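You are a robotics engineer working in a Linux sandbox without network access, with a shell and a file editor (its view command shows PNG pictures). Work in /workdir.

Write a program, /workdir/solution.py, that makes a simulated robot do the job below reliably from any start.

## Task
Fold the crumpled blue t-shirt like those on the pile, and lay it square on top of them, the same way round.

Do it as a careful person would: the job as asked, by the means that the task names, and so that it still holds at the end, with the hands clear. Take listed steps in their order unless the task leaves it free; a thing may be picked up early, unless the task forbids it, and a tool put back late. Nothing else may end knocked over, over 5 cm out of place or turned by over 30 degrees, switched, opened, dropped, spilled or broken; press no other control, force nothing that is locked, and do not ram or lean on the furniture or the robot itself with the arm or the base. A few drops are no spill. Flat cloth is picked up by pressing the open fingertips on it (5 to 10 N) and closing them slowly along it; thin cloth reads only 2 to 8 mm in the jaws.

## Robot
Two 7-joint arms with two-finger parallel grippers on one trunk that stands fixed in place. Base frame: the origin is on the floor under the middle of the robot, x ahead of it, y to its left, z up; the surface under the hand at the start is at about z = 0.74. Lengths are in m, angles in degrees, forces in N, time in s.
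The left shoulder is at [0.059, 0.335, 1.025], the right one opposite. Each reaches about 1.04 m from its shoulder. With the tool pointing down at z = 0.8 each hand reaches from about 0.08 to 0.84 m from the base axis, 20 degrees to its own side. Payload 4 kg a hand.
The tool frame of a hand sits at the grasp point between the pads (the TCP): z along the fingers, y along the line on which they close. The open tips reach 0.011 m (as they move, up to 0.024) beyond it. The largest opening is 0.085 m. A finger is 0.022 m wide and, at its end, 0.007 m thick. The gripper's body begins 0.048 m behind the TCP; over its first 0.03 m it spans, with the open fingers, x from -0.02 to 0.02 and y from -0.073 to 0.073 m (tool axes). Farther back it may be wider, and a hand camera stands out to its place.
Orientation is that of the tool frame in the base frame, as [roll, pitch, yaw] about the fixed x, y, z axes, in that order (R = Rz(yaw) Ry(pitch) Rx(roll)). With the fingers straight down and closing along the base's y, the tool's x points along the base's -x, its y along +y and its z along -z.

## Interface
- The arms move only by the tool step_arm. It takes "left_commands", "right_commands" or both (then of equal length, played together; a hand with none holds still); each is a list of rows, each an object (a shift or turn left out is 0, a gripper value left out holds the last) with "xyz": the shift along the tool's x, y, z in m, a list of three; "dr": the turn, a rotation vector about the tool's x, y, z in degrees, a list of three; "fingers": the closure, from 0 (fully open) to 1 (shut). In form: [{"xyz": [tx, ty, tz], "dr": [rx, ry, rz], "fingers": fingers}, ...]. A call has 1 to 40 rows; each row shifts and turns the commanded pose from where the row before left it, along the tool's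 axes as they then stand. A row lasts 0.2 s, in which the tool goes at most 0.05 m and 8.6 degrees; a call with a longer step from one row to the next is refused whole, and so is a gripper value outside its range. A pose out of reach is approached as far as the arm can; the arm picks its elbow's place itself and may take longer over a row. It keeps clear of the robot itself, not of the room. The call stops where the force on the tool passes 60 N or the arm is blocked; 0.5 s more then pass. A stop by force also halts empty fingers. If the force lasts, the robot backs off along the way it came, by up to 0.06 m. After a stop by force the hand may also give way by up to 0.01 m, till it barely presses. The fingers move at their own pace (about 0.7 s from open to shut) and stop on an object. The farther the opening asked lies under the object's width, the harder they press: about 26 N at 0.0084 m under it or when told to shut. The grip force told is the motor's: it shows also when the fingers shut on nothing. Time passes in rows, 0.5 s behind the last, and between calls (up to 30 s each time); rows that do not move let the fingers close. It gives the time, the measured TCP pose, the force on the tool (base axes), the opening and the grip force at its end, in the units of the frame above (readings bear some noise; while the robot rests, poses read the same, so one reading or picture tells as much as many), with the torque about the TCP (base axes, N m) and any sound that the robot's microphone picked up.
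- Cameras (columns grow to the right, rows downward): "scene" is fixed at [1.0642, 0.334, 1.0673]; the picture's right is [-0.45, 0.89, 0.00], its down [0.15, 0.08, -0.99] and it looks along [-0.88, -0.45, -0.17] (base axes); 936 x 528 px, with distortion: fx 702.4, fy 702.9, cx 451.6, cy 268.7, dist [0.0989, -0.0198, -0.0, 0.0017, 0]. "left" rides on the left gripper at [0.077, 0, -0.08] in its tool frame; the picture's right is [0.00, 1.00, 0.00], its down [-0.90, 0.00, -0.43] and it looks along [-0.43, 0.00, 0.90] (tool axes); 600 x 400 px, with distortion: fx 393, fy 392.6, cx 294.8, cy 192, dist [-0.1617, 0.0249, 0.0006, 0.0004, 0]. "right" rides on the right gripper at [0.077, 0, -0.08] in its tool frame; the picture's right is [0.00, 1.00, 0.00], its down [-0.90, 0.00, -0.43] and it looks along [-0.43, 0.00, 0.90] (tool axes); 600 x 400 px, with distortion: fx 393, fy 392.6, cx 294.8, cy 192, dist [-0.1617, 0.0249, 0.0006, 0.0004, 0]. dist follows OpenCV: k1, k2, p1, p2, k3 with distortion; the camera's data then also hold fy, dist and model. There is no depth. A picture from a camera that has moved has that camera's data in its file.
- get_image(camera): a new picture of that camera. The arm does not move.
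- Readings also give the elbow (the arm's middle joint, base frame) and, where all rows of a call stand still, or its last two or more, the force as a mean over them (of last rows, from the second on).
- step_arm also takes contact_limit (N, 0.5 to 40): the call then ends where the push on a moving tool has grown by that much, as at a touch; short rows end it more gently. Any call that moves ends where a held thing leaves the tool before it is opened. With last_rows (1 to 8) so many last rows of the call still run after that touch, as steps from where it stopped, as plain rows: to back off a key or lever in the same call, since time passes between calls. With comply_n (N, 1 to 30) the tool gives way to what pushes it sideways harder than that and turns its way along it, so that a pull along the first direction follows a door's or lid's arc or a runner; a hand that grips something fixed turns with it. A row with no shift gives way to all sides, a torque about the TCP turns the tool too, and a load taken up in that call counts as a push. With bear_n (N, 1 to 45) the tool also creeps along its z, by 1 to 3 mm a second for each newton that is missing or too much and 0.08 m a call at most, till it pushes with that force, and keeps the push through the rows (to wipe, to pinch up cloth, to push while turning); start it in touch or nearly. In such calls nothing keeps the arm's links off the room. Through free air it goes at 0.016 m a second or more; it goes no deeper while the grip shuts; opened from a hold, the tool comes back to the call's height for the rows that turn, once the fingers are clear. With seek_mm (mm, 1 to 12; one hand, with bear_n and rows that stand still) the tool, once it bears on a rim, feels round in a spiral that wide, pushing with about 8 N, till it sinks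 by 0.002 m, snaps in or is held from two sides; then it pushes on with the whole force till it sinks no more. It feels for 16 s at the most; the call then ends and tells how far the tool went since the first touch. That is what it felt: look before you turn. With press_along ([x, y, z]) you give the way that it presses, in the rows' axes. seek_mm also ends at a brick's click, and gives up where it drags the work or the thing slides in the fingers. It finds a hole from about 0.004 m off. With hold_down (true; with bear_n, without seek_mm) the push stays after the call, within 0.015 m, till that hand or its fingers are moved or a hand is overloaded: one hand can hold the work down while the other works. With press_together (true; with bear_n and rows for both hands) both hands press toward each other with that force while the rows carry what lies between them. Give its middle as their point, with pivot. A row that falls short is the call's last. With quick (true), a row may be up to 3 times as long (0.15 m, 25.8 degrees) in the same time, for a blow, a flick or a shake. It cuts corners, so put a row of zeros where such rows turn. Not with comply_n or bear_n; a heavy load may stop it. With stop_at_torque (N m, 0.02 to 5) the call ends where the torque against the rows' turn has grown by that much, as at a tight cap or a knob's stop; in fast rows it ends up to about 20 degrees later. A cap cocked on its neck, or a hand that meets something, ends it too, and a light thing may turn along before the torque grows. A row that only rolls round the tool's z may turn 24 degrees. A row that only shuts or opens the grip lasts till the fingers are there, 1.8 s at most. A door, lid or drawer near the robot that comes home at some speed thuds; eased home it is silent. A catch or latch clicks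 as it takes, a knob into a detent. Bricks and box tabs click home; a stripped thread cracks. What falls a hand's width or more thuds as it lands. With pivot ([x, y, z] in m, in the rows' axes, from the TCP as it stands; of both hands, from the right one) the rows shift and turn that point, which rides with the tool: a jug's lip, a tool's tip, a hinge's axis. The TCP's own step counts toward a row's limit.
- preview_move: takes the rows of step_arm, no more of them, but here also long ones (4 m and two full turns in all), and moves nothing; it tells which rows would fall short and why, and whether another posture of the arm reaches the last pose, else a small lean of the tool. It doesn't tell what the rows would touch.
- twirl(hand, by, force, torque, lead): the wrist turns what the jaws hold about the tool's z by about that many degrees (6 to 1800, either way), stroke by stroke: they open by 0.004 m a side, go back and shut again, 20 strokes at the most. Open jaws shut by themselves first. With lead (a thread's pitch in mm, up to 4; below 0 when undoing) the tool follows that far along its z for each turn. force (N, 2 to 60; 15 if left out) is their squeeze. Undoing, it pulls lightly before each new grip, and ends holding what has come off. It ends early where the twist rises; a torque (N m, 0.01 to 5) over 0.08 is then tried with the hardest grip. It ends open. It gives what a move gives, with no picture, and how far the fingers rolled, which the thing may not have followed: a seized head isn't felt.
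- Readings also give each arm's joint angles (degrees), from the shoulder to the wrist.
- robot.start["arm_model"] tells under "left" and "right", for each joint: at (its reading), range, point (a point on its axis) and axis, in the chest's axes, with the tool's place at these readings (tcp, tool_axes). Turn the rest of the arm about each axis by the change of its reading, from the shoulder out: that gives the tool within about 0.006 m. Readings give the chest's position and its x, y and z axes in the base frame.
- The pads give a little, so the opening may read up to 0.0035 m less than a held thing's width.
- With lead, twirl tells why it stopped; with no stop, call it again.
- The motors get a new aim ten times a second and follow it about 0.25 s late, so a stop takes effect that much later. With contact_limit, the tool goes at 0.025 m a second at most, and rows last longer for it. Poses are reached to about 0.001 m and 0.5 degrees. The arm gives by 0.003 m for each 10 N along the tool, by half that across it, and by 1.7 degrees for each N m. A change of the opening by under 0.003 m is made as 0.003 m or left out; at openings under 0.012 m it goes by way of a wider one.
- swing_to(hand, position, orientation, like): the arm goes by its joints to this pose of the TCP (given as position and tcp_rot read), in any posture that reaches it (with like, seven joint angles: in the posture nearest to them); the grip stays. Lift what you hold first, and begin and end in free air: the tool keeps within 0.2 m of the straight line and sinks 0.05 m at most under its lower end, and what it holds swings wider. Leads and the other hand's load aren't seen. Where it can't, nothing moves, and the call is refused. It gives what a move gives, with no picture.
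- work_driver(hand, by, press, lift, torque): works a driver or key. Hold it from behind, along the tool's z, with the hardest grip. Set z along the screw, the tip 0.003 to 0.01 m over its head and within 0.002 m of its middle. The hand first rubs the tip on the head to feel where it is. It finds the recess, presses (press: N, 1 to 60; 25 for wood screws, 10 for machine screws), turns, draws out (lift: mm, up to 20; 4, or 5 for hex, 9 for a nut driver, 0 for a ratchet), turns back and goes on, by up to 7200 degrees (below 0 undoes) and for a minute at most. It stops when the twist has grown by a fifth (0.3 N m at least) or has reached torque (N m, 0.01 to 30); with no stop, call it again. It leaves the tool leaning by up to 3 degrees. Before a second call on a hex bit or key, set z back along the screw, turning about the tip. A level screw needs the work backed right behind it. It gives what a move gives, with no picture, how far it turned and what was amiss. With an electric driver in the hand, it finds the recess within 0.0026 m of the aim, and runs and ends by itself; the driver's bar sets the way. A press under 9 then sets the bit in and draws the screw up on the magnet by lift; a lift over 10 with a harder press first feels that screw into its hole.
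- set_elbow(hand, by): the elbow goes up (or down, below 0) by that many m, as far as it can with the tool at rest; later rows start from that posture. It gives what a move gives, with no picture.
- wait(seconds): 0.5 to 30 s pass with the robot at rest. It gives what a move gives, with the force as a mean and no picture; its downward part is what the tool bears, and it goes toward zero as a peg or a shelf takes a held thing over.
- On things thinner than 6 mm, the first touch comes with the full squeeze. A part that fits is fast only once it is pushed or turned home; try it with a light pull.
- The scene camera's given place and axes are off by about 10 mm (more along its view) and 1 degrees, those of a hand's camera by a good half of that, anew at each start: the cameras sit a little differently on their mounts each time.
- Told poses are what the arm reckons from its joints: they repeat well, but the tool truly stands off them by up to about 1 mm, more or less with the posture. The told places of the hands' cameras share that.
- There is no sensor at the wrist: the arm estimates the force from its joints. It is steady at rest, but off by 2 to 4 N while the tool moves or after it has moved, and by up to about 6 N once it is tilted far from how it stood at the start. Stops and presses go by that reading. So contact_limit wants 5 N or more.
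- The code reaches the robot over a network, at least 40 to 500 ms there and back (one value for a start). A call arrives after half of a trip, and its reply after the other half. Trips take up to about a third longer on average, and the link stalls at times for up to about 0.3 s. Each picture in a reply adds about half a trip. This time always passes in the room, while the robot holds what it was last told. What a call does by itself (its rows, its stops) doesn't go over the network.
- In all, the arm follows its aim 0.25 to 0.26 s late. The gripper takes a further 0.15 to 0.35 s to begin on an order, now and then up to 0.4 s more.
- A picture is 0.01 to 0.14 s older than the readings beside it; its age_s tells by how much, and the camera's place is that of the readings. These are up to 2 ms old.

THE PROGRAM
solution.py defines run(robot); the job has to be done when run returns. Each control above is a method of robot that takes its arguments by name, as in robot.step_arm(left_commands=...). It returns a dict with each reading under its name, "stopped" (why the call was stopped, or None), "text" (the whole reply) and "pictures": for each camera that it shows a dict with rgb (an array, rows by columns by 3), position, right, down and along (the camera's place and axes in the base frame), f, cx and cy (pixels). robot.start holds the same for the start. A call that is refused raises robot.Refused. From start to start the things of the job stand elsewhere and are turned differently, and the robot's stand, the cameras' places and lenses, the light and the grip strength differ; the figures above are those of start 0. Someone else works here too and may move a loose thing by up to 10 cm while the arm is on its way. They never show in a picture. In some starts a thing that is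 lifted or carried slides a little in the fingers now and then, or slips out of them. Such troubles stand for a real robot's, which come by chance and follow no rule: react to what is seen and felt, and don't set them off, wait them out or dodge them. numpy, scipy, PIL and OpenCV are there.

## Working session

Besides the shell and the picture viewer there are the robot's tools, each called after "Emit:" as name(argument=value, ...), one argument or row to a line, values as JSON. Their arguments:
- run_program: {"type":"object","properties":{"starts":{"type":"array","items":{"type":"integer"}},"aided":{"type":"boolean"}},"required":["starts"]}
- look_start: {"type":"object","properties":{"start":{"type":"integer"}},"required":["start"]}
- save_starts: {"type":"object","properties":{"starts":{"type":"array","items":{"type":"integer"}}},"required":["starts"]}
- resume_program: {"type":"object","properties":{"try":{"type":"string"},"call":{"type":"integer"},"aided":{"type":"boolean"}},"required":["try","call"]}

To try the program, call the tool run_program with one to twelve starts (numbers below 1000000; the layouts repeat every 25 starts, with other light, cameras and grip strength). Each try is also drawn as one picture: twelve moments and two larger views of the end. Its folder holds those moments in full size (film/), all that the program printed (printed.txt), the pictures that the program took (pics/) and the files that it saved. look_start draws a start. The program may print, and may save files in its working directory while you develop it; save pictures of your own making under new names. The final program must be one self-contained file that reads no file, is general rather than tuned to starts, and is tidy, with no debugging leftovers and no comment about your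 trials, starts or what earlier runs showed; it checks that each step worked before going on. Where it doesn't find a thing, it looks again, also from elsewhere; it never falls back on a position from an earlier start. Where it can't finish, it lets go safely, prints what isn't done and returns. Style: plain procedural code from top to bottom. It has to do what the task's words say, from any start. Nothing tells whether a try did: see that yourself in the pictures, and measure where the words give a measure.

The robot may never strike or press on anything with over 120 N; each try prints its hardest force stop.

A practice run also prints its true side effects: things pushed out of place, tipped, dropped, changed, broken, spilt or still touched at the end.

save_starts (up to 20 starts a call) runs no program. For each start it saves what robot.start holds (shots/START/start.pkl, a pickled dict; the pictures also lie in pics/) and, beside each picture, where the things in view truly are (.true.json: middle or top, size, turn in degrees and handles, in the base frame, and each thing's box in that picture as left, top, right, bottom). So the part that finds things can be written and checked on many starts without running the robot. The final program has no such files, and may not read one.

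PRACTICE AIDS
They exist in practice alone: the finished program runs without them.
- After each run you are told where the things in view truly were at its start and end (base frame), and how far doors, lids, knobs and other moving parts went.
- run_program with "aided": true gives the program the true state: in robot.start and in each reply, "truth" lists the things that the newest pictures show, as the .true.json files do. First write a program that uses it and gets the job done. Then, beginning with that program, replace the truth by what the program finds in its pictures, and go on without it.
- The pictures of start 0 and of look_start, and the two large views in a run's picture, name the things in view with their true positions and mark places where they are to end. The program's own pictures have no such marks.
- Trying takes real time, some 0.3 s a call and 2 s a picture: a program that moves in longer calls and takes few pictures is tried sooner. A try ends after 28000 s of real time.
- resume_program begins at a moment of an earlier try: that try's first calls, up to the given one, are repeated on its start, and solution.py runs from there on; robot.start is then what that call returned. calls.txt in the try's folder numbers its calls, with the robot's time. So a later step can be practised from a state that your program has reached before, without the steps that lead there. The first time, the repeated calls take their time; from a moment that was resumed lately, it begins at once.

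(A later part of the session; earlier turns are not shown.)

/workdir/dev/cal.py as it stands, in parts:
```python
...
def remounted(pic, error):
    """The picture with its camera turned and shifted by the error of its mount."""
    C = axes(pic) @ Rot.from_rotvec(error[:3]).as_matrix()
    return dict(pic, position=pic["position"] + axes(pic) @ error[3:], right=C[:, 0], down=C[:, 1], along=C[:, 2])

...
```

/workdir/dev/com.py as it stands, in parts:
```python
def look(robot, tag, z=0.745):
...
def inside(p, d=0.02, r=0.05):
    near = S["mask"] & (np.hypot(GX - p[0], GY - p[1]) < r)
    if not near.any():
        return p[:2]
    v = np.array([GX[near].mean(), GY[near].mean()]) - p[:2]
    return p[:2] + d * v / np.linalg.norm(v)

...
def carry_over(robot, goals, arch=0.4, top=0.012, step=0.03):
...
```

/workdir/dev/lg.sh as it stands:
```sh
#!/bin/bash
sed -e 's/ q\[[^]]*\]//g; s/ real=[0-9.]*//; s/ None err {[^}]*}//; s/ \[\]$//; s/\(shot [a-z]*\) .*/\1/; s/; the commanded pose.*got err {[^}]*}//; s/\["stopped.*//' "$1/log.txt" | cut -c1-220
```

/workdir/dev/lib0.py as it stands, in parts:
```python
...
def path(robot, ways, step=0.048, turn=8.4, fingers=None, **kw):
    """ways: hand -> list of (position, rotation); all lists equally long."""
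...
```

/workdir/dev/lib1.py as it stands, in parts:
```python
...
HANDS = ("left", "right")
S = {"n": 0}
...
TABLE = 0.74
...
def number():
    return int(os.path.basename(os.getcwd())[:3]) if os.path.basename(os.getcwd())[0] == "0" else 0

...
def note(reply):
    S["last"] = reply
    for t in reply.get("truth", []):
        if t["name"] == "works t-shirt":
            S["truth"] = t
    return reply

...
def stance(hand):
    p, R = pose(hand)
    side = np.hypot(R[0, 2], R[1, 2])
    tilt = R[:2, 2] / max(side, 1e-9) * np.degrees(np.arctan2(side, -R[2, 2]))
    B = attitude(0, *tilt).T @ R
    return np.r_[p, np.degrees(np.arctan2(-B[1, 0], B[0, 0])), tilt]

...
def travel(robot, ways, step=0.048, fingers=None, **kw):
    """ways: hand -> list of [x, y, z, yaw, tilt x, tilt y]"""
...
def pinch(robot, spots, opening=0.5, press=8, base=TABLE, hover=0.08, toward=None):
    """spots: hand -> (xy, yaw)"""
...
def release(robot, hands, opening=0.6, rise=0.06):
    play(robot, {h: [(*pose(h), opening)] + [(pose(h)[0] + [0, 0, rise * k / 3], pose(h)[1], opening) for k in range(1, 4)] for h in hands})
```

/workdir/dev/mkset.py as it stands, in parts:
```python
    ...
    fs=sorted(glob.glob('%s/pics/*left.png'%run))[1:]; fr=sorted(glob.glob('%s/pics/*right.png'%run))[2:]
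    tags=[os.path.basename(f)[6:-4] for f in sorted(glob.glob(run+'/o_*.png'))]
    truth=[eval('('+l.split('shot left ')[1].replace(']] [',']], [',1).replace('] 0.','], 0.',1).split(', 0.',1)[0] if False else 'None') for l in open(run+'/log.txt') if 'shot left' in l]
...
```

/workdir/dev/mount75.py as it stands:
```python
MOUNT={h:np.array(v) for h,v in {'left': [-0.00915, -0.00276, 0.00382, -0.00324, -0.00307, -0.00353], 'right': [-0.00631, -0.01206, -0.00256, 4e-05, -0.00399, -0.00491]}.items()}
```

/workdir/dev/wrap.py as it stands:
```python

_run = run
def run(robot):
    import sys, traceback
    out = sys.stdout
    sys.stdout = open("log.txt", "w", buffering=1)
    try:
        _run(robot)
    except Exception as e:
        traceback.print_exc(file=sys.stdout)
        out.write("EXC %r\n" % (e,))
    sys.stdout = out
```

View /workdir/dev/m.png

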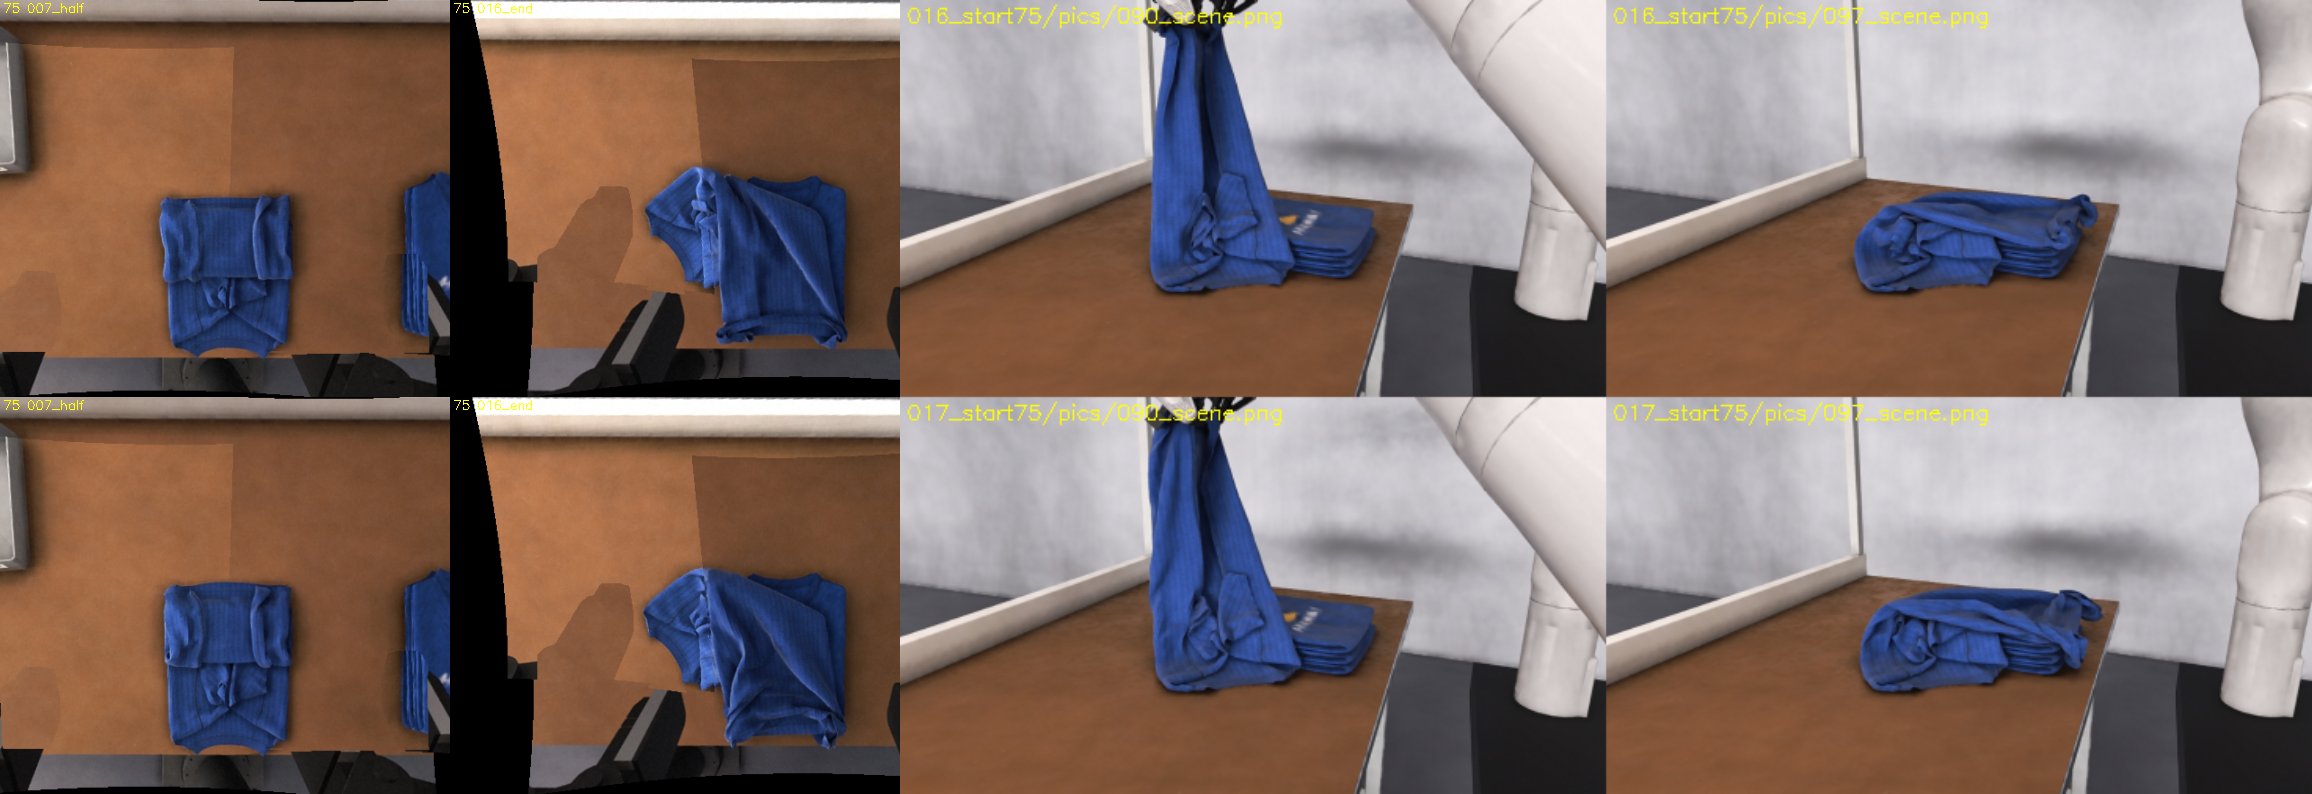

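```bash
cd /workdir && dev/lg.sh runs/008_start75 | sed -n 18,34p; sed -n 18,28p runs/008_start75/calls.txt; grep -n "shot scene" runs/008_start75/log.txt | cut -c1-250; grep -n "shot scene" runs/008_start175/log.txt | cut -c1-250
```

```text
#15 play 13 t=61.7 dt=3.2 l p[0.5406, 0.2499, 1.359] F[-3.1, 0.6, -2.5] w0.0853 r p[0.5395, -0.0498, 1.3594] F[-2.2, -0.6, 0.8] w0.0853
#16 shot left
#17 shot right
#18 play 14 t=66.6 dt=4.9 l p[0.8292, 0.3102, 0.7782] F[-2.3, -0.2, -2.4] w0.0512 r p[0.816, -0.1263, 0.778] F[-0.8, -0.9, 1.5] w0.0512
#19 play 10 t=79.7 dt=13.1 l p[0.8354, 0.305, 0.7684] F[-3.8, -4.1, 6.7] w0.0043 r p[0.8189, -0.121, 0.7673] F[-3.6, 1.8, 6.8] w0.0084
lay from 0.29900000000000004
#20 play 20 t=84.3 dt=4.6 l p[0.3014, 0.3065, 1.4242] F[-1.9, 0.1, -0.6] w0.0043 r p[0.303, -0.1061, 1.4259] F[-0.1, 0.5, -0.1] w0.0036
#21 play 1 t=86.0 dt=1.7 l p[0.3014, 0.3343, 1.4254] F[-3.3, -1.0, -1.0] w0.0043 r p[0.3028, -0.134, 1.4266] F[-1.1, 3.1, -1.8] w0.0036
spread 0.4126031022665729 0.46830209267095957
#22 shot scene
#23 play 24 t=91.5 dt=5.5 l p[0.9573, 0.3277, 0.7748] F[-1.8, -2.6, 2.8] w0.0043 r p[0.96, -0.1252, 0.7757] F[-3.5, 0.6, 1.9] w0.0036
#24 play 4 t=93.6 dt=2.1 l p[0.958, 0.3301, 0.8339] F[-2.6, 0.6, -1.4] w0.0344 r p[0.9606, -0.1274, 0.8355] F[-1.5, -0.5, 2.3] w0.0336
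#25 play 15 t=98.0 dt=4.4 l p[0.5404, 0.2512, 1.3593] F[-2.6, 1.7, 0.3] w0.0853 r p[0.5386, -0.0522, 1.3605] F[-2.0, -1.3, 0.9] w0.0853
#26 shot left
#27 shot right
#28 play 13 t=102.6 dt=4.6 l p[0.3736, 0.2713, 0.7759] F[-0.5, -1.7, -2.1] w0.0512 r p[0.3728, -0.0883, 0.7742] F[-1.4, 1.1, -0.9] w0.0512
#29 play 10 t=112.2 dt=9.6 l p[0.3751, 0.2702, 0.7671] F[-0.4, -1.6, 7.2] w0.0043 r p[0.3734, -0.0874, 0.7661] F[0.1, 1.2, 6.9] w0.0032
18 66.6 s step_arm
19 79.7 s step_arm
20 84.3 s step_arm
21 86.0 s step_arm
22 86.1 s get_image
23 91.5 s step_arm
24 93.6 s step_arm
25 98.0 s step_arm
26 98.0 s get_image
27 98.1 s get_image
28 102.6 s step_arm
15:#12 shot scene [[0.885, 0.319, 0.753], [0.874, -0.132, 0.753], [0.847, -0.255, 1.182], [0.85, 0.445, 1.218]] [0.855, 0.106, 1.084] 0.11 1.243 [[0.889, -0.236, 1.224], [0.881, 0.447, 1.228], [0.849, 0.446, 1.224], [0.852, -0.262, 1.191]]
27:#22 shot scene [[0.325, 0.333, 1.407], [0.324, -0.123, 1.402], [0.255, -0.151, 0.864], [0.279, 0.329, 0.849]] [0.293, 0.093, 0.764] 0.13 1.422 [[0.325, 0.333, 1.407], [0.24, 0.36, 0.856], [0.194, -0.137, 0.868], [0.325, -0.126, 1.415]]
39:#32 shot scene [[1.005, 0.34, 0.817], [1.026, -0.063, 0.798], [0.924, -0.096, 1.233], [0.931, 0.327, 1.245]] [0.939, 0.11, 1.35] 0.12 1.404 [[0.975, -0.139, 1.199], [1.015, 0.335, 0.833], [0.922, 0.32, 1.216], [0.953, -0.133, 1.203]]
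15:#12 shot scene [[0.894, 0.321, 0.755], [0.874, -0.122, 0.755], [0.832, -0.239, 1.207], [0.855, 0.46, 1.219]] [0.934, 0.094, 1.191] 0.14 1.25 [[0.877, -0.257, 1.232], [0.885, 0.461, 1.238], [0.853, 0.462, 1.227], [0.836, -0.257, 1.207]]
27:#22 shot scene [[0.324, 0.335, 1.406], [0.317, -0.126, 1.4], [0.318, -0.142, 0.877], [0.289, 0.347, 0.85]] [0.295, 0.099, 0.757] 0.11 1.416 [[0.311, -0.15, 0.885], [0.324, 0.335, 1.406], [0.239, 0.367, 0.855], [0.255, -0.155, 0.879]]
39:#32 shot scene [[1.019, 0.314, 0.805], [1.05, -0.075, 0.796], [0.959, -0.121, 1.239], [0.976, 0.351, 1.231]] [0.94, 0.102, 1.355] 0.12 1.404 [[1.046, -0.081, 0.821], [1.019, 0.314, 0.805], [0.939, 0.338, 1.182], [0.919, -0.108, 1.203]]
```

```bash
cd /workdir && cat > dev/e9.py <<'E'
_shot = shot
def shot(robot, cam):
    p = _shot(robot, cam)
    return remounted(p, MOUNT[cam]) if cam in MOUNT else p

def frame(out):
    best = None
    for a in np.radians(np.arange(-25, 25.1, 0.5)):
        t = np.array([np.cos(a), np.sin(a)])
        T = out @ t
        n = np.convolve(np.histogram(T, np.arange(T.max() - 0.06, T.max() + 0.004, 0.002))[0], [1, 2, 3, 2, 1]).max()
        if best is None or n > best[0]: best = (n, t)
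    t = best[1]; s = np.array([-t[1], t[0]])
    T, Sd = out @ t, out @ s
    far = T > T.max() - 0.05
    Tf = np.median(T[far & (np.abs(Sd - Sd[far].mean()) < 0.1)])
    near = T < T.min() + 0.05
    mid = (Sd[near].min() + Sd[near].max()) / 2
    print("frame", np.degrees(np.arctan2(t[1], t[0])), "length", Tf - T.min(), "collar", mid, "far mid", (Sd[far].min() + Sd[far].max()) / 2)
    return (Tf - 0.372) * t + mid * s, t, s

def run(robot):
    note(robot.start)
    v = number() - 18
    pile = S["pile"] = [0.539, -0.44]
    xf = S["xf"] = pile[0] - 0.24
    yc = S["yc"] = pile[1] + 0.54
    SG = (("left", 1), ("right", -1))
    x0 = 0.30; sep = 0.45
    travel(robot, {h: [[x0 + dx, yc + sg * sep / 2, TABLE + z, 0] for dx, z in [(0.06, 0.61), (0.33, 0.32), (0.40, 0.27), (0.25, 0.16), (0.14, 0.07), (0.10, 0.035)]] for h, sg in SG}, step=0.035)
    release(robot, HANDS)
    out = look(robot, "half", 0.748)
    o, t, s = frame(out)
    def at(a, b): return o + t * a + s * b
    T, Sd = (out - o) @ t, (out - o) @ s
    half = 0.146
    for h, sg in SG:
        w = (sg * Sd)[np.abs(T - 0.17) < 0.01].max() - 0.015
        pinch(robot, {h: (at(0.17, sg * w), 0)}, opening=0.5, toward=at(0.2, 0))
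        carry_over(robot, {h: at(0.17, sg * (2 * half - w))}, top=0.025)
        release(robot, [h])
        travel(robot, {h: [[*at(0.2, sg * 0.3), 0.9, 0]]})
    out = look(robot, "sleeves", 0.752)
    T, Sd = (out - o) @ t, (out - o) @ s
    for h, sg in SG:
        k = np.argmax(sg * Sd + 0.5 * T)
        print("corner", T[k], Sd[k])
        p = inside(out[k], 0.02)
        pinch(robot, {h: (p, 0)}, opening=0.5, toward=at(0.25, 0))
        carry_over(robot, {h: at(0.352, sg * (2 * half - 0.222))}, top=0.02)
        release(robot, [h])
        travel(robot, {h: [[*at(0.3, sg * 0.3), 0.9, 0]]})
    out = look(robot, "sides", 0.755)
    T, Sd = (out - o) @ t, (out - o) @ s
    Tf = np.percentile(T[(np.abs(Sd) < 0.11) & (T > 0.25)], 50)
    e = {sg: (sg * Sd)[np.abs(T - Tf + 0.04) < 0.015].max() for sg in (1, -1)}
    print("sides", Tf, e, [[int(1000 * (sg * Sd)[np.abs(T - a) < 0.01].max()) for a in np.arange(0.08, 0.36, 0.06)] for sg in (1, -1)])
    inset, depth, opening, press, yaw = [(0.022, 0.02, 0.25, 12, 90), (0.018, 0.018, 0.3, 12, -45), (0.035, 0.015, 0.3, 12, 90)][v]
    pinch(robot, {h: (at(Tf - depth, sg * (e[sg] - inset)), sg * yaw) for h, sg in SG}, opening=opening, press=press, toward=at(0.2, 0), base=TABLE + 0.005)
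    st = {h: stance(h) for h in HANDS}
    sep = st["left"][1] - st["right"][1]
    def both(pts):
        return {h: [[x, y + sg * sep / 2, z, st[h][3]] for x, y, z in pts] for h, sg in SG}
    y0 = (st["left"][1] + st["right"][1]) / 2; x0 = st["left"][0]
    far = pile[0] + 0.186
    travel(robot, both([(x0 - 0.03, y0, 0.86), (x0 - 0.25, y0, 1.08), (x0 - 0.25, y0, 1.2), (far, pile[1], 1.21)]), step=0.04)
    shot(robot, "scene")
    travel(robot, both([(far + 0.02, pile[1], 0.80 + 0.39), (far - 0.04, pile[1], 0.80 + 0.34), (far - 0.2, pile[1], 0.80 + 0.18), (far - 0.32, pile[1], 0.80 + 0.07), (far - 0.35, pile[1], 0.80 + 0.045)]), step=0.025)
    release(robot, HANDS)
    S["yc"] = pile[1] + 0.15
    look(robot, "end", 0.815)
    shot(robot, "scene")
E
cat dev/lib1.py dev/com.py dev/cal.py dev/mount75.py dev/e9.py dev/wrap.py > solution.py; python3 -c "import ast;ast.parse(open('solution.py').read())"
```

```text
(no output)
```

Emit:
resume_program(
  try="008_start75",
  call=21,
  aided=true,
)

```text
start 75: the program ran to its end; ended at 186 s after 41 calls; force stops 0; side effects: none; picture: runs/018_start75/film.png
truly, at the start (base frame, m): works t-shirt middle [0.534, -0.022, 0.771], its own corners (two of the hem, then the upper outer ends) [[0.459, -0.029, 0.742], [0.496, -0.126, 0.741], [0.623, -0.007, 0.741], [0.364, -0.054, 0.741]], the middle of its top edge [0.544, 0.011, 0.742], 16% lying open; folded works t-shirt middle [0.539, -0.44, 0.789], turned -90.0 degrees; folded works t-shirt middle [0.55, -0.432, 0.769], turned -89.0 degrees
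truly, at the end (base frame, m): works t-shirt middle [0.521, -0.446, 0.818], its own corners (two of the hem, then the upper outer ends) [[0.511, -0.333, 0.8], [0.521, -0.44, 0.8], [0.631, -0.526, 0.801], [0.609, -0.286, 0.8]], the middle of its top edge [0.738, -0.498, 0.786], 28% lying open
```

```bash
cd /workdir && cat > dev/v1.sh <<'E'
#!/bin/bash
# plan views and scene pictures of the given runs
python3 - "$@" <<'P'
import sys,glob,os,cv2,numpy as np
rows=[]
for run in sys.argv[1:]:
    ims=[]
    for f in sorted(glob.glob(run+'/o_*.png')):
        im=cv2.imread(f); end='end' in f
        y0=-0.14 if end else 0.45
        im=im[int((1.2-0.85)/.002):int((1.2-0.22)/.002), int((1.25-y0)/.002):int((1.25-y0)/.002)+(300 if end else 350)]
        ims.append(im.copy()); cv2.putText(ims[-1],run[5:8]+' '+os.path.basename(f)[2:-4],(3,12),0,0.42,(0,255,255),1)
    for f in sorted(glob.glob(run+'/pics/*scene.png'))[-2:]:
        im=cv2.imread(f)[:400,200:600]; ims.append(cv2.resize(im,(ims[0].shape[0],)*2))
    rows.append(np.hstack(ims))
W=max(r.shape[1] for r in rows)
cv2.imwrite('/workdir/dev/m.png',np.vstack([np.pad(r,((0,0),(0,W-r.shape[1]),(0,0))) for r in rows]))
P
E
chmod +x dev/v1.sh; dev/v1.sh runs/018_start75; dev/lg.sh runs/018_start75; grep "shot" runs/018_start75/log.txt | cut -c1-200
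```

```text
#1 play 28 t=92.4 dt=6.4 l p[0.401, 0.3283, 0.7756] F[-1.5, -1.3, 0.7] w0.0041 r p[0.4044, -0.1261, 0.7772] F[2.7, 2.5, 3.6] w0.0036
#2 play 4 t=95.4 dt=3.0 l p[0.4002, 0.3283, 0.8349] F[-3.2, -0.7, -2.2] w0.0344 r p[0.4025, -0.1265, 0.8356] F[0.0, 0.9, -1.1] w0.0344
#3 play 12 t=98.3 dt=2.9 l p[0.5399, 0.2488, 1.3591] F[-1.2, 0.4, 0.3] w0.0853 r p[0.5391, -0.0525, 1.359] F[-2.5, 0.1, 0.6] w0.0853
#4 shot left
#5 shot right
frame -7.0 length 0.3485343989413303 collar 0.20550220467857896 far mid 0.16396596602486957
#6 play 13 t=102.1 dt=3.8 l p[0.445, 0.3659, 0.769] F[-1.8, -0.8, -0.5] w0.0424
#7 play 7 t=104.6 dt=2.5 l p[0.4461, 0.3619, 0.7677] F[-0.4, -7.9, 7.8] w0.0041
#8 play 6 t=106.5 dt=1.9 l p[0.4224, 0.2405, 0.7863] F[0.4, 0.6, 1.3] w0.0041
#9 play 4 t=108.5 dt=2.0 l p[0.4229, 0.2398, 0.8467] F[-1.2, 1.1, -2.0] w0.0340
#10 play 5 t=110.3 dt=1.8 l p[0.4801, 0.451, 0.9004] F[-0.4, 1.7, -0.3] w0.0340
#11 play 13 t=113.5 dt=3.2 r p[0.3768, -0.1457, 0.7718] F[-1.9, 0.4, 3.0] w0.0433
#12 play 7 t=117.0 dt=3.5 r p[0.3778, -0.142, 0.7718] F[-0.8, 2.9, 7.8] w0.0052
#13 play 14 t=120.5 dt=3.5 r p[0.4151, 0.1637, 0.7901] F[-0.5, 0.9, 0.7] w0.0043
#14 play 4 t=122.5 dt=2.0 r p[0.4154, 0.1637, 0.8504] F[-0.1, 0.5, -0.2] w0.0344
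#15 play 7 t=124.6 dt=2.1 r p[0.406, -0.1453, 0.9017] F[-0.5, 0.3, -0.6] w0.0344
#16 play 11 t=127.6 dt=3.0 l p[0.5418, 0.2493, 1.36] F[-0.9, 1.1, -1.5] w0.0853 r p[0.5397, -0.0488, 1.3594] F[-1.3, -0.4, 2.2] w0.0853
#17 shot left
#18 shot right
corner 0.29180234911503783 0.17193154956677545
#19 play 13 t=131.3 dt=3.7 l p[0.5548, 0.293, 0.771] F[-1.2, 1.3, 1.2] w0.0433
#20 play 7 t=134.3 dt=3.0 l p[0.5548, 0.2916, 0.7689] F[-2.7, -1.3, 8.5] w0.0060
#21 play 5 t=135.9 dt=1.6 l p[0.6028, 0.2044, 0.7846] F[-3.0, 1.2, 2.4] w0.0052
#22 play 4 t=137.8 dt=1.9 l p[0.6029, 0.2052, 0.8441] F[0.9, -0.4, -0.1] w0.0340
#23 play 6 t=139.6 dt=1.8 l p[0.5805, 0.4373, 0.8996] F[-2.8, 0.0, -0.2] w0.0340
corner 0.30746690873891386 -0.1525782678067364
#24 play 13 t=142.8 dt=3.2 r p[0.5252, 0.0095, 0.7732] F[-1.8, -0.3, 5.7] w0.0435
#25 play 7 t=149.5 dt=6.7 r p[0.526, 0.0092, 0.7729] F[-1.4, -0.2, 8.0] w0.0076
#26 play 4 t=150.9 dt=1.4 r p[0.585, 0.0633, 0.7889] F[-1.4, -1.5, 1.2] w0.0069
#27 play 4 t=152.8 dt=1.9 r p[0.5854, 0.0634, 0.8486] F[-2.4, -1.3, -0.7] w0.0340
#28 play 6 t=154.8 dt=2.0 r p[0.5055, -0.1578, 0.8996] F[-0.5, 0.2, 0.4] w0.0340
#29 play 11 t=157.6 dt=2.8 l p[0.538, 0.2496, 1.36] F[-2.8, 1.4, -0.3] w0.0853 r p[0.5393, -0.0496, 1.3601] F[-1.4, -1.4, 0.8] w0.0853
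#30 shot left
#31 shot right
sides 0.37637478690776854 {1: np.float64(0.12522910622643296), -1: np.float64(0.11862314277292138)} [[159, 192, 175, 140, 129], [157, 146, 142, 135, 121]]
#32 play 14 t=161.7 dt=4.1 l p[0.6123, 0.236, 0.7757] F[-1.0, -0.7, -1.4] w0.0644 r p[0.5881, 0.0386, 0.7764] F[0.2, 1.2, -0.1] w0.0644
#33 play 7 t=166.1 dt=4.4 l p[0.6112, 0.2364, 0.7703] F[-7.3, 0.7, 13.3] w0.0041 r p[0.5891, 0.0397, 0.7747] F[-1.2, -0.7, 11.1] w0.0080
#34 play 31 t=173.7 dt=7.6 l p[0.7279, -0.3424, 1.202] F[-1.8, 2.2, -0.7] w0.0036 r p[0.7264, -0.5361, 1.2047] F[-2.6, -0.1, 0.3] w0.0069
#35 shot scene
#36 play 22 t=179.6 dt=5.9 l p[0.375, -0.3409, 0.8438] F[-0.2, -0.4, -0.6] w0.0032 r p[0.3768, -0.5386, 0.8444] F[1.7, 1.1, 2.1] w0.0071
#37 play 4 t=181.5 dt=1.9 l p[0.3749, -0.3408, 0.9029] F[-1.2, 0.4, -1.7] w0.0344 r p[0.3764, -0.5393, 0.9041] F[-0.1, 0.5, -0.2] w0.0340
#38 play 15 t=185.3 dt=3.8 l p[0.5399, -0.1397, 1.3612] F[-2.3, 0.7, -1.8] w0.0853 r p[0.5391, -0.4413, 1.3602] F[-2.3, -1.1, 2.8] w0.0853
#39 shot left
#40 shot right
#41 shot scene
#4 shot left [[0.414, 0.333, 0.769], [0.423, -0.121, 0.764], [0.378, -0.122, 0.741], [0.372, 0.324, 0.741]] [0.29, 0.107, 0.685] 0.49 0.78 [[0.578, -0.149, 0.751], [0.605, 0.334, 0.751], [0.301, 0.347
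#5 shot right [[0.414, 0.333, 0.769], [0.423, -0.121, 0.764], [0.378, -0.122, 0.741], [0.372, 0.324, 0.741]] [0.29, 0.107, 0.685] 0.49 0.78 [[0.578, -0.149, 0.751], [0.605, 0.334, 0.751], [0.301, 0.34
#17 shot left [[0.372, 0.255, 0.758], [0.449, 0.157, 0.749], [0.401, 0.119, 0.783], [0.398, 0.33, 0.741]] [0.292, 0.102, 0.692] 0.3 0.804 [[0.588, 0.276, 0.752], [0.299, 0.329, 0.752], [0.264, 0.024, 
#18 shot right [[0.372, 0.255, 0.758], [0.449, 0.157, 0.749], [0.401, 0.119, 0.783], [0.398, 0.33, 0.741]] [0.292, 0.102, 0.692] 0.3 0.804 [[0.588, 0.276, 0.752], [0.299, 0.329, 0.752], [0.264, 0.024,
#30 shot left [[0.403, 0.24, 0.752], [0.458, 0.154, 0.749], [0.415, 0.116, 0.784], [0.398, 0.331, 0.745]] [0.283, 0.103, 0.701] 0.29 0.803 [[0.611, 0.243, 0.756], [0.31, 0.318, 0.755], [0.272, 0.019, 
#31 shot right [[0.403, 0.24, 0.752], [0.458, 0.154, 0.749], [0.415, 0.116, 0.784], [0.398, 0.331, 0.745]] [0.283, 0.103, 0.701] 0.29 0.803 [[0.611, 0.243, 0.756], [0.31, 0.318, 0.755], [0.272, 0.019,
#35 shot scene [[0.677, -0.372, 0.982], [0.67, -0.45, 0.986], [0.696, -0.52, 0.882], [0.758, -0.334, 0.932]] [0.758, -0.5, 0.803] 0.1 1.221 [[0.763, -0.312, 0.932], [0.685, -0.351, 1.014], [0.648, -0.
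#39 shot left [[0.511, -0.333, 0.8], [0.521, -0.44, 0.8], [0.631, -0.526, 0.801], [0.609, -0.286, 0.8]] [0.738, -0.498, 0.786] 0.28 0.865 [[0.743, -0.554, 0.785], [0.723, -0.364, 0.799], [0.338, -0.35
#40 shot right [[0.511, -0.333, 0.8], [0.521, -0.44, 0.8], [0.631, -0.526, 0.801], [0.609, -0.286, 0.8]] [0.738, -0.498, 0.786] 0.28 0.865 [[0.743, -0.554, 0.785], [0.723, -0.364, 0.799], [0.338, -0.3
#41 shot scene [[0.511, -0.333, 0.8], [0.521, -0.44, 0.8], [0.631, -0.526, 0.801], [0.609, -0.286, 0.8]] [0.738, -0.498, 0.786] 0.28 0.865 [[0.743, -0.554, 0.785], [0.723, -0.364, 0.799], [0.338, -0.3
```

View /workdir/dev/m.png

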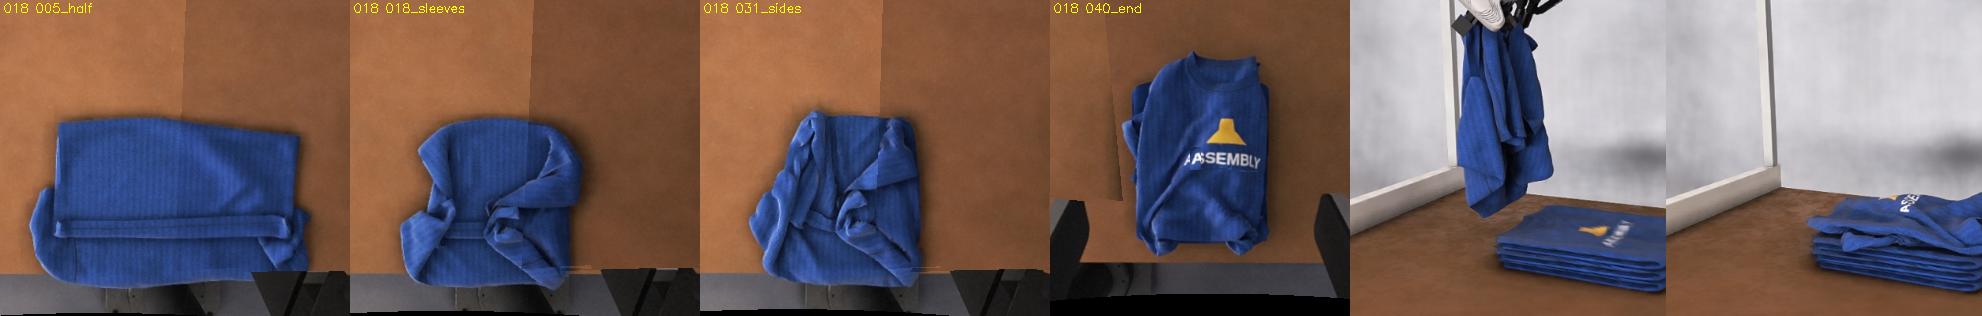

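```bash
cd /workdir && python3 - <<'E'
s=open('dev/e9.py').read()
s=s.replace("v = number() - 18","v = number() - 19")
s=s.replace("[(0.06, 0.61), (0.33, 0.32), (0.40, 0.27), (0.25, 0.16), (0.14, 0.07), (0.10, 0.035)]] for h, sg in SG}, step=0.035)",
 "[(0.06, 0.61), (0.33, 0.31), (0.61, 0.07), (0.67, 0.04), (0.67, 0.04), (0.60, 0.10), (0.39, 0.25), (0.25, 0.16), (0.14, 0.07), (0.09, 0.035)]] for h, sg in SG}, step=0.035)")
open('dev/e9.py','w').write(s)
E
cat dev/lib1.py dev/com.py dev/cal.py dev/mount75.py dev/e9.py dev/wrap.py > solution.py; python3 -c "import ast;ast.parse(open('solution.py').read())"
```

```text
(no output)
```

Emit:
resume_program(
  try="008_start75",
  call=21,
  aided=true,
)

```text
start 75: the program ran to its end; ended at 192 s after 42 calls; force stops 0; side effects: none; picture: runs/019_start75/film.png
truly, at the start (base frame, m): works t-shirt middle [0.534, -0.022, 0.771], its own corners (two of the hem, then the upper outer ends) [[0.459, -0.029, 0.742], [0.496, -0.126, 0.741], [0.623, -0.007, 0.741], [0.364, -0.054, 0.741]], the middle of its top edge [0.544, 0.011, 0.742], 16% lying open; folded works t-shirt middle [0.539, -0.44, 0.789], turned -90.0 degrees; folded works t-shirt middle [0.55, -0.432, 0.769], turned -89.0 degrees
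truly, at the end (base frame, m): works t-shirt middle [0.498, -0.444, 0.817], its own corners (two of the hem, then the upper outer ends) [[0.628, -0.409, 0.809], [0.64, -0.499, 0.815], [0.545, -0.528, 0.808], [0.539, -0.391, 0.805]], the middle of its top edge [0.659, -0.435, 0.805], 23% lying open
```

```bash
cd /workdir; dev/v1.sh runs/019_start75; dev/lg.sh runs/019_start75 | grep -v "play [456] "; grep "shot" runs/019_start75/log.txt | cut -c1-200
```

```text
#1 play 39 t=94.6 dt=8.6 l p[0.6411, 0.3282, 0.9581] F[-0.7, -1.3, -1.0] w0.0043 r p[0.6437, -0.1264, 0.9602] F[-0.5, 3.8, 0.0] w0.0036
#2 play 10 t=97.1 dt=2.5 l p[0.3886, 0.3243, 0.7769] F[-0.6, -0.5, -0.5] w0.0043 r p[0.3902, -0.1265, 0.7764] F[-0.1, 3.2, 1.0] w0.0036
#4 play 12 t=102.9 dt=3.8 l p[0.5416, 0.2506, 1.3586] F[-3.0, -0.9, 1.0] w0.0853 r p[0.5417, -0.0465, 1.3581] F[-3.6, -0.3, 2.9] w0.0853
#5 shot left
#6 shot right
frame -0.5 length 0.35303532839539387 collar 0.10503295050597958 far mid 0.10150278851363433
#7 play 13 t=106.7 dt=3.8 l p[0.4529, 0.3772, 0.7718] F[-1.4, -0.9, -0.8] w0.0424
#8 play 7 t=109.5 dt=2.8 l p[0.4547, 0.3745, 0.7691] F[-0.3, -4.7, 6.8] w0.0036
#9 play 12 t=112.5 dt=3.0 l p[0.4498, 0.1214, 0.788] F[-1.4, 1.9, 0.8] w0.0036
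#12 play 13 t=120.9 dt=4.0 r p[0.446, -0.1756, 0.7724] F[-1.0, 0.5, 0.6] w0.0433
#13 play 7 t=123.5 dt=2.6 r p[0.4482, -0.1715, 0.7674] F[-0.9, 4.7, 8.1] w0.0036
#14 play 12 t=127.2 dt=3.7 r p[0.4479, 0.0791, 0.785] F[-1.0, 0.9, 0.3] w0.0036
#17 play 11 t=135.5 dt=3.6 l p[0.5389, 0.251, 1.3601] F[-2.9, 1.6, 0.1] w0.0848 r p[0.5399, -0.0494, 1.3593] F[-1.9, -0.5, 2.3] w0.0853
#18 shot left
#19 shot right
corner 0.3631538306721443 0.12857825681360424
#20 play 13 t=139.3 dt=3.8 l p[0.6282, 0.2122, 0.771] F[-1.2, -0.9, 3.5] w0.0433
#21 play 7 t=143.2 dt=3.9 l p[0.6293, 0.2105, 0.7722] F[-1.6, -1.2, 8.2] w0.0076
#22 play 2 t=144.3 dt=1.1 l p[0.6302, 0.1712, 0.7867] F[-2.6, 0.9, 0.2] w0.0069
corner 0.3634926183395802 -0.1394289916385904
#25 play 13 t=152.3 dt=3.9 r p[0.6312, -0.0241, 0.7727] F[-0.1, -0.4, -0.5] w0.0433
#26 play 7 t=155.6 dt=3.3 r p[0.6327, -0.0209, 0.7681] F[-1.9, 2.1, 8.8] w0.0056
#27 play 3 t=157.7 dt=2.1 r p[0.629, 0.026, 0.7796] F[-1.5, -0.4, 0.7] w0.0056
#30 play 11 t=165.3 dt=3.7 l p[0.5383, 0.249, 1.3598] F[-2.8, 0.3, -0.3] w0.0853 r p[0.542, -0.0488, 1.3592] F[-1.1, -1.3, 2.9] w0.0853
#31 shot left
#32 shot right
sides 0.3709076358457025 {1: np.float64(0.12017714079616569), -1: np.float64(0.12383102150248884)} [[136, 136, 131, 127, 120], [131, 137, 138, 136, 123]]
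#33 play 14 t=170.1 dt=4.8 l p[0.632, 0.1991, 0.7765] F[-0.7, -0.1, -1.2] w0.0644 r p[0.6299, -0.0027, 0.7767] F[-1.0, -0.4, -0.8] w0.0644
#34 play 7 t=174.1 dt=4.0 l p[0.6309, 0.1971, 0.7736] F[-6.0, -1.4, 13.2] w0.0084 r p[0.6289, 0.0005, 0.7732] F[-4.9, 0.5, 12.2] w0.0076
#35 play 30 t=180.9 dt=6.8 l p[0.7262, -0.3413, 1.1998] F[-2.6, 1.6, -2.0] w0.0060 r p[0.7261, -0.5376, 1.2059] F[-2.9, -0.1, 1.1] w0.0048
#36 shot scene
#37 play 22 t=186.0 dt=5.1 l p[0.377, -0.3431, 0.8472] F[0.1, 1.9, 2.0] w0.0056 r p[0.3758, -0.5383, 0.846] F[0.8, 1.5, 0.7] w0.0048
#39 play 15 t=191.8 dt=3.8 l p[0.5399, -0.1385, 1.359] F[-3.9, 1.0, -0.7] w0.0853 r p[0.5396, -0.4397, 1.3593] F[0.0, 0.2, -0.1] w0.0853
#40 shot left
#41 shot right
#42 shot scene
#5 shot left [[0.4, 0.329, 0.751], [0.4, -0.124, 0.767], [0.445, -0.13, 0.743], [0.421, 0.356, 0.751]] [0.32, 0.093, 0.742] 0.47 0.776 [[0.641, -0.145, 0.743], [0.638, 0.341, 0.742], [0.408, 0.39, 0.7
#6 shot right [[0.4, 0.329, 0.751], [0.4, -0.124, 0.767], [0.445, -0.13, 0.743], [0.421, 0.356, 0.751]] [0.32, 0.093, 0.742] 0.47 0.776 [[0.641, -0.145, 0.743], [0.638, 0.341, 0.742], [0.408, 0.39, 0.
#18 shot left [[0.343, 0.216, 0.749], [0.359, -0.009, 0.763], [0.44, 0.03, 0.764], [0.416, 0.155, 0.757]] [0.322, 0.095, 0.742] 0.27 0.809 [[0.647, -0.038, 0.76], [0.641, 0.229, 0.758], [0.333, 0.223,
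#19 shot right [[0.343, 0.216, 0.749], [0.359, -0.009, 0.763], [0.44, 0.03, 0.764], [0.416, 0.155, 0.757]] [0.322, 0.095, 0.742] 0.27 0.809 [[0.647, -0.038, 0.76], [0.641, 0.229, 0.758], [0.333, 0.223
#31 shot left [[0.348, 0.219, 0.748], [0.36, -0.011, 0.762], [0.44, 0.03, 0.763], [0.417, 0.155, 0.758]] [0.323, 0.095, 0.742] 0.26 0.822 [[0.65, 0.21, 0.752], [0.338, 0.227, 0.751], [0.302, 0.018, 0.
#32 shot right [[0.348, 0.219, 0.748], [0.36, -0.011, 0.762], [0.44, 0.03, 0.763], [0.417, 0.155, 0.758]] [0.323, 0.095, 0.742] 0.26 0.822 [[0.65, 0.21, 0.752], [0.338, 0.227, 0.751], [0.302, 0.018, 0
#36 shot scene [[0.741, -0.378, 0.9], [0.738, -0.51, 0.867], [0.721, -0.519, 0.993], [0.707, -0.394, 0.987]] [0.768, -0.447, 0.871] 0.07 1.219 [[0.776, -0.351, 1.147], [0.7, -0.337, 0.941], [0.706, -0
#40 shot left [[0.628, -0.409, 0.809], [0.64, -0.499, 0.815], [0.545, -0.528, 0.808], [0.539, -0.391, 0.805]] [0.659, -0.435, 0.805] 0.23 0.856 [[0.67, -0.545, 0.811], [0.629, -0.308, 0.8], [0.347, -0
#41 shot right [[0.628, -0.409, 0.809], [0.64, -0.499, 0.815], [0.545, -0.528, 0.808], [0.539, -0.391, 0.805]] [0.659, -0.435, 0.805] 0.23 0.856 [[0.67, -0.545, 0.811], [0.629, -0.308, 0.8], [0.347, -
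#42 shot scene [[0.628, -0.409, 0.809], [0.64, -0.499, 0.815], [0.545, -0.528, 0.808], [0.539, -0.391, 0.805]] [0.659, -0.435, 0.805] 0.23 0.856 [[0.67, -0.545, 0.811], [0.629, -0.308, 0.8], [0.347, -
```

View /workdir/dev/m.png

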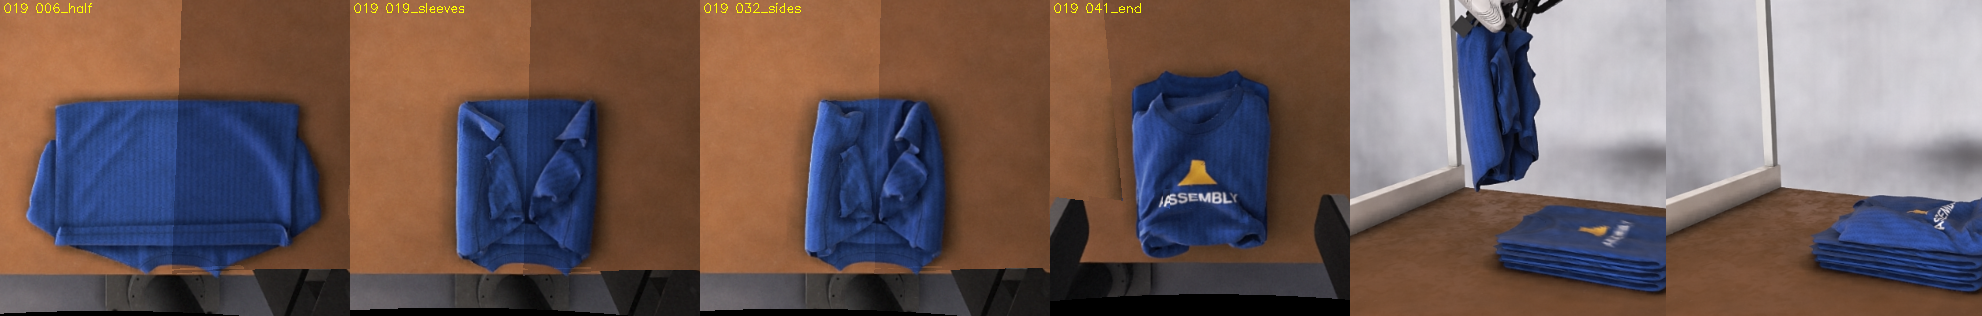

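```bash
cd /workdir && ls runs/019_start75/pics | tr '\n' ' '; python3 - <<'E'
import cv2,glob,numpy as np
r='runs/019_start75/pics/'
R=sorted(glob.glob(r+'*right.png')); L=sorted(glob.glob(r+'*left.png')); Sc=sorted(glob.glob(r+'*scene.png'))
def crop(f,x0,y0,x1,y1,k): return cv2.resize(cv2.imread(f)[y0:y1,x0:x1],None,fx=k,fy=k,interpolation=cv2.INTER_CUBIC)
a=crop(R[-3],110,140,350,400,2.5); b=crop(R[-1],180,130,420,390,2.5); c=crop(Sc[-1],380,150,700,410,2.5)
cv2.imwrite('dev/m.png',np.hstack([a,b,c]))
E
sed -n 36,44p runs/019_start75/calls.txt
```

```text
039_left.json 039_left.png 040_right.json 040_right.png 056_left.json 056_left.png 057_right.json 057_right.png 072_left.json 072_left.png 073_right.json 073_right.png 079_scene.json 079_scene.png 084_left.json 084_left.png 085_right.json 085_right.png 086_scene.json 086_scene.png 36 129.2 s step_arm
37 131.9 s step_arm
38 135.5 s step_arm
39 135.6 s get_image
40 135.6 s get_image
41 139.3 s step_arm
42 143.2 s step_arm
43 144.3 s step_arm
44 146.1 s step_arm
```

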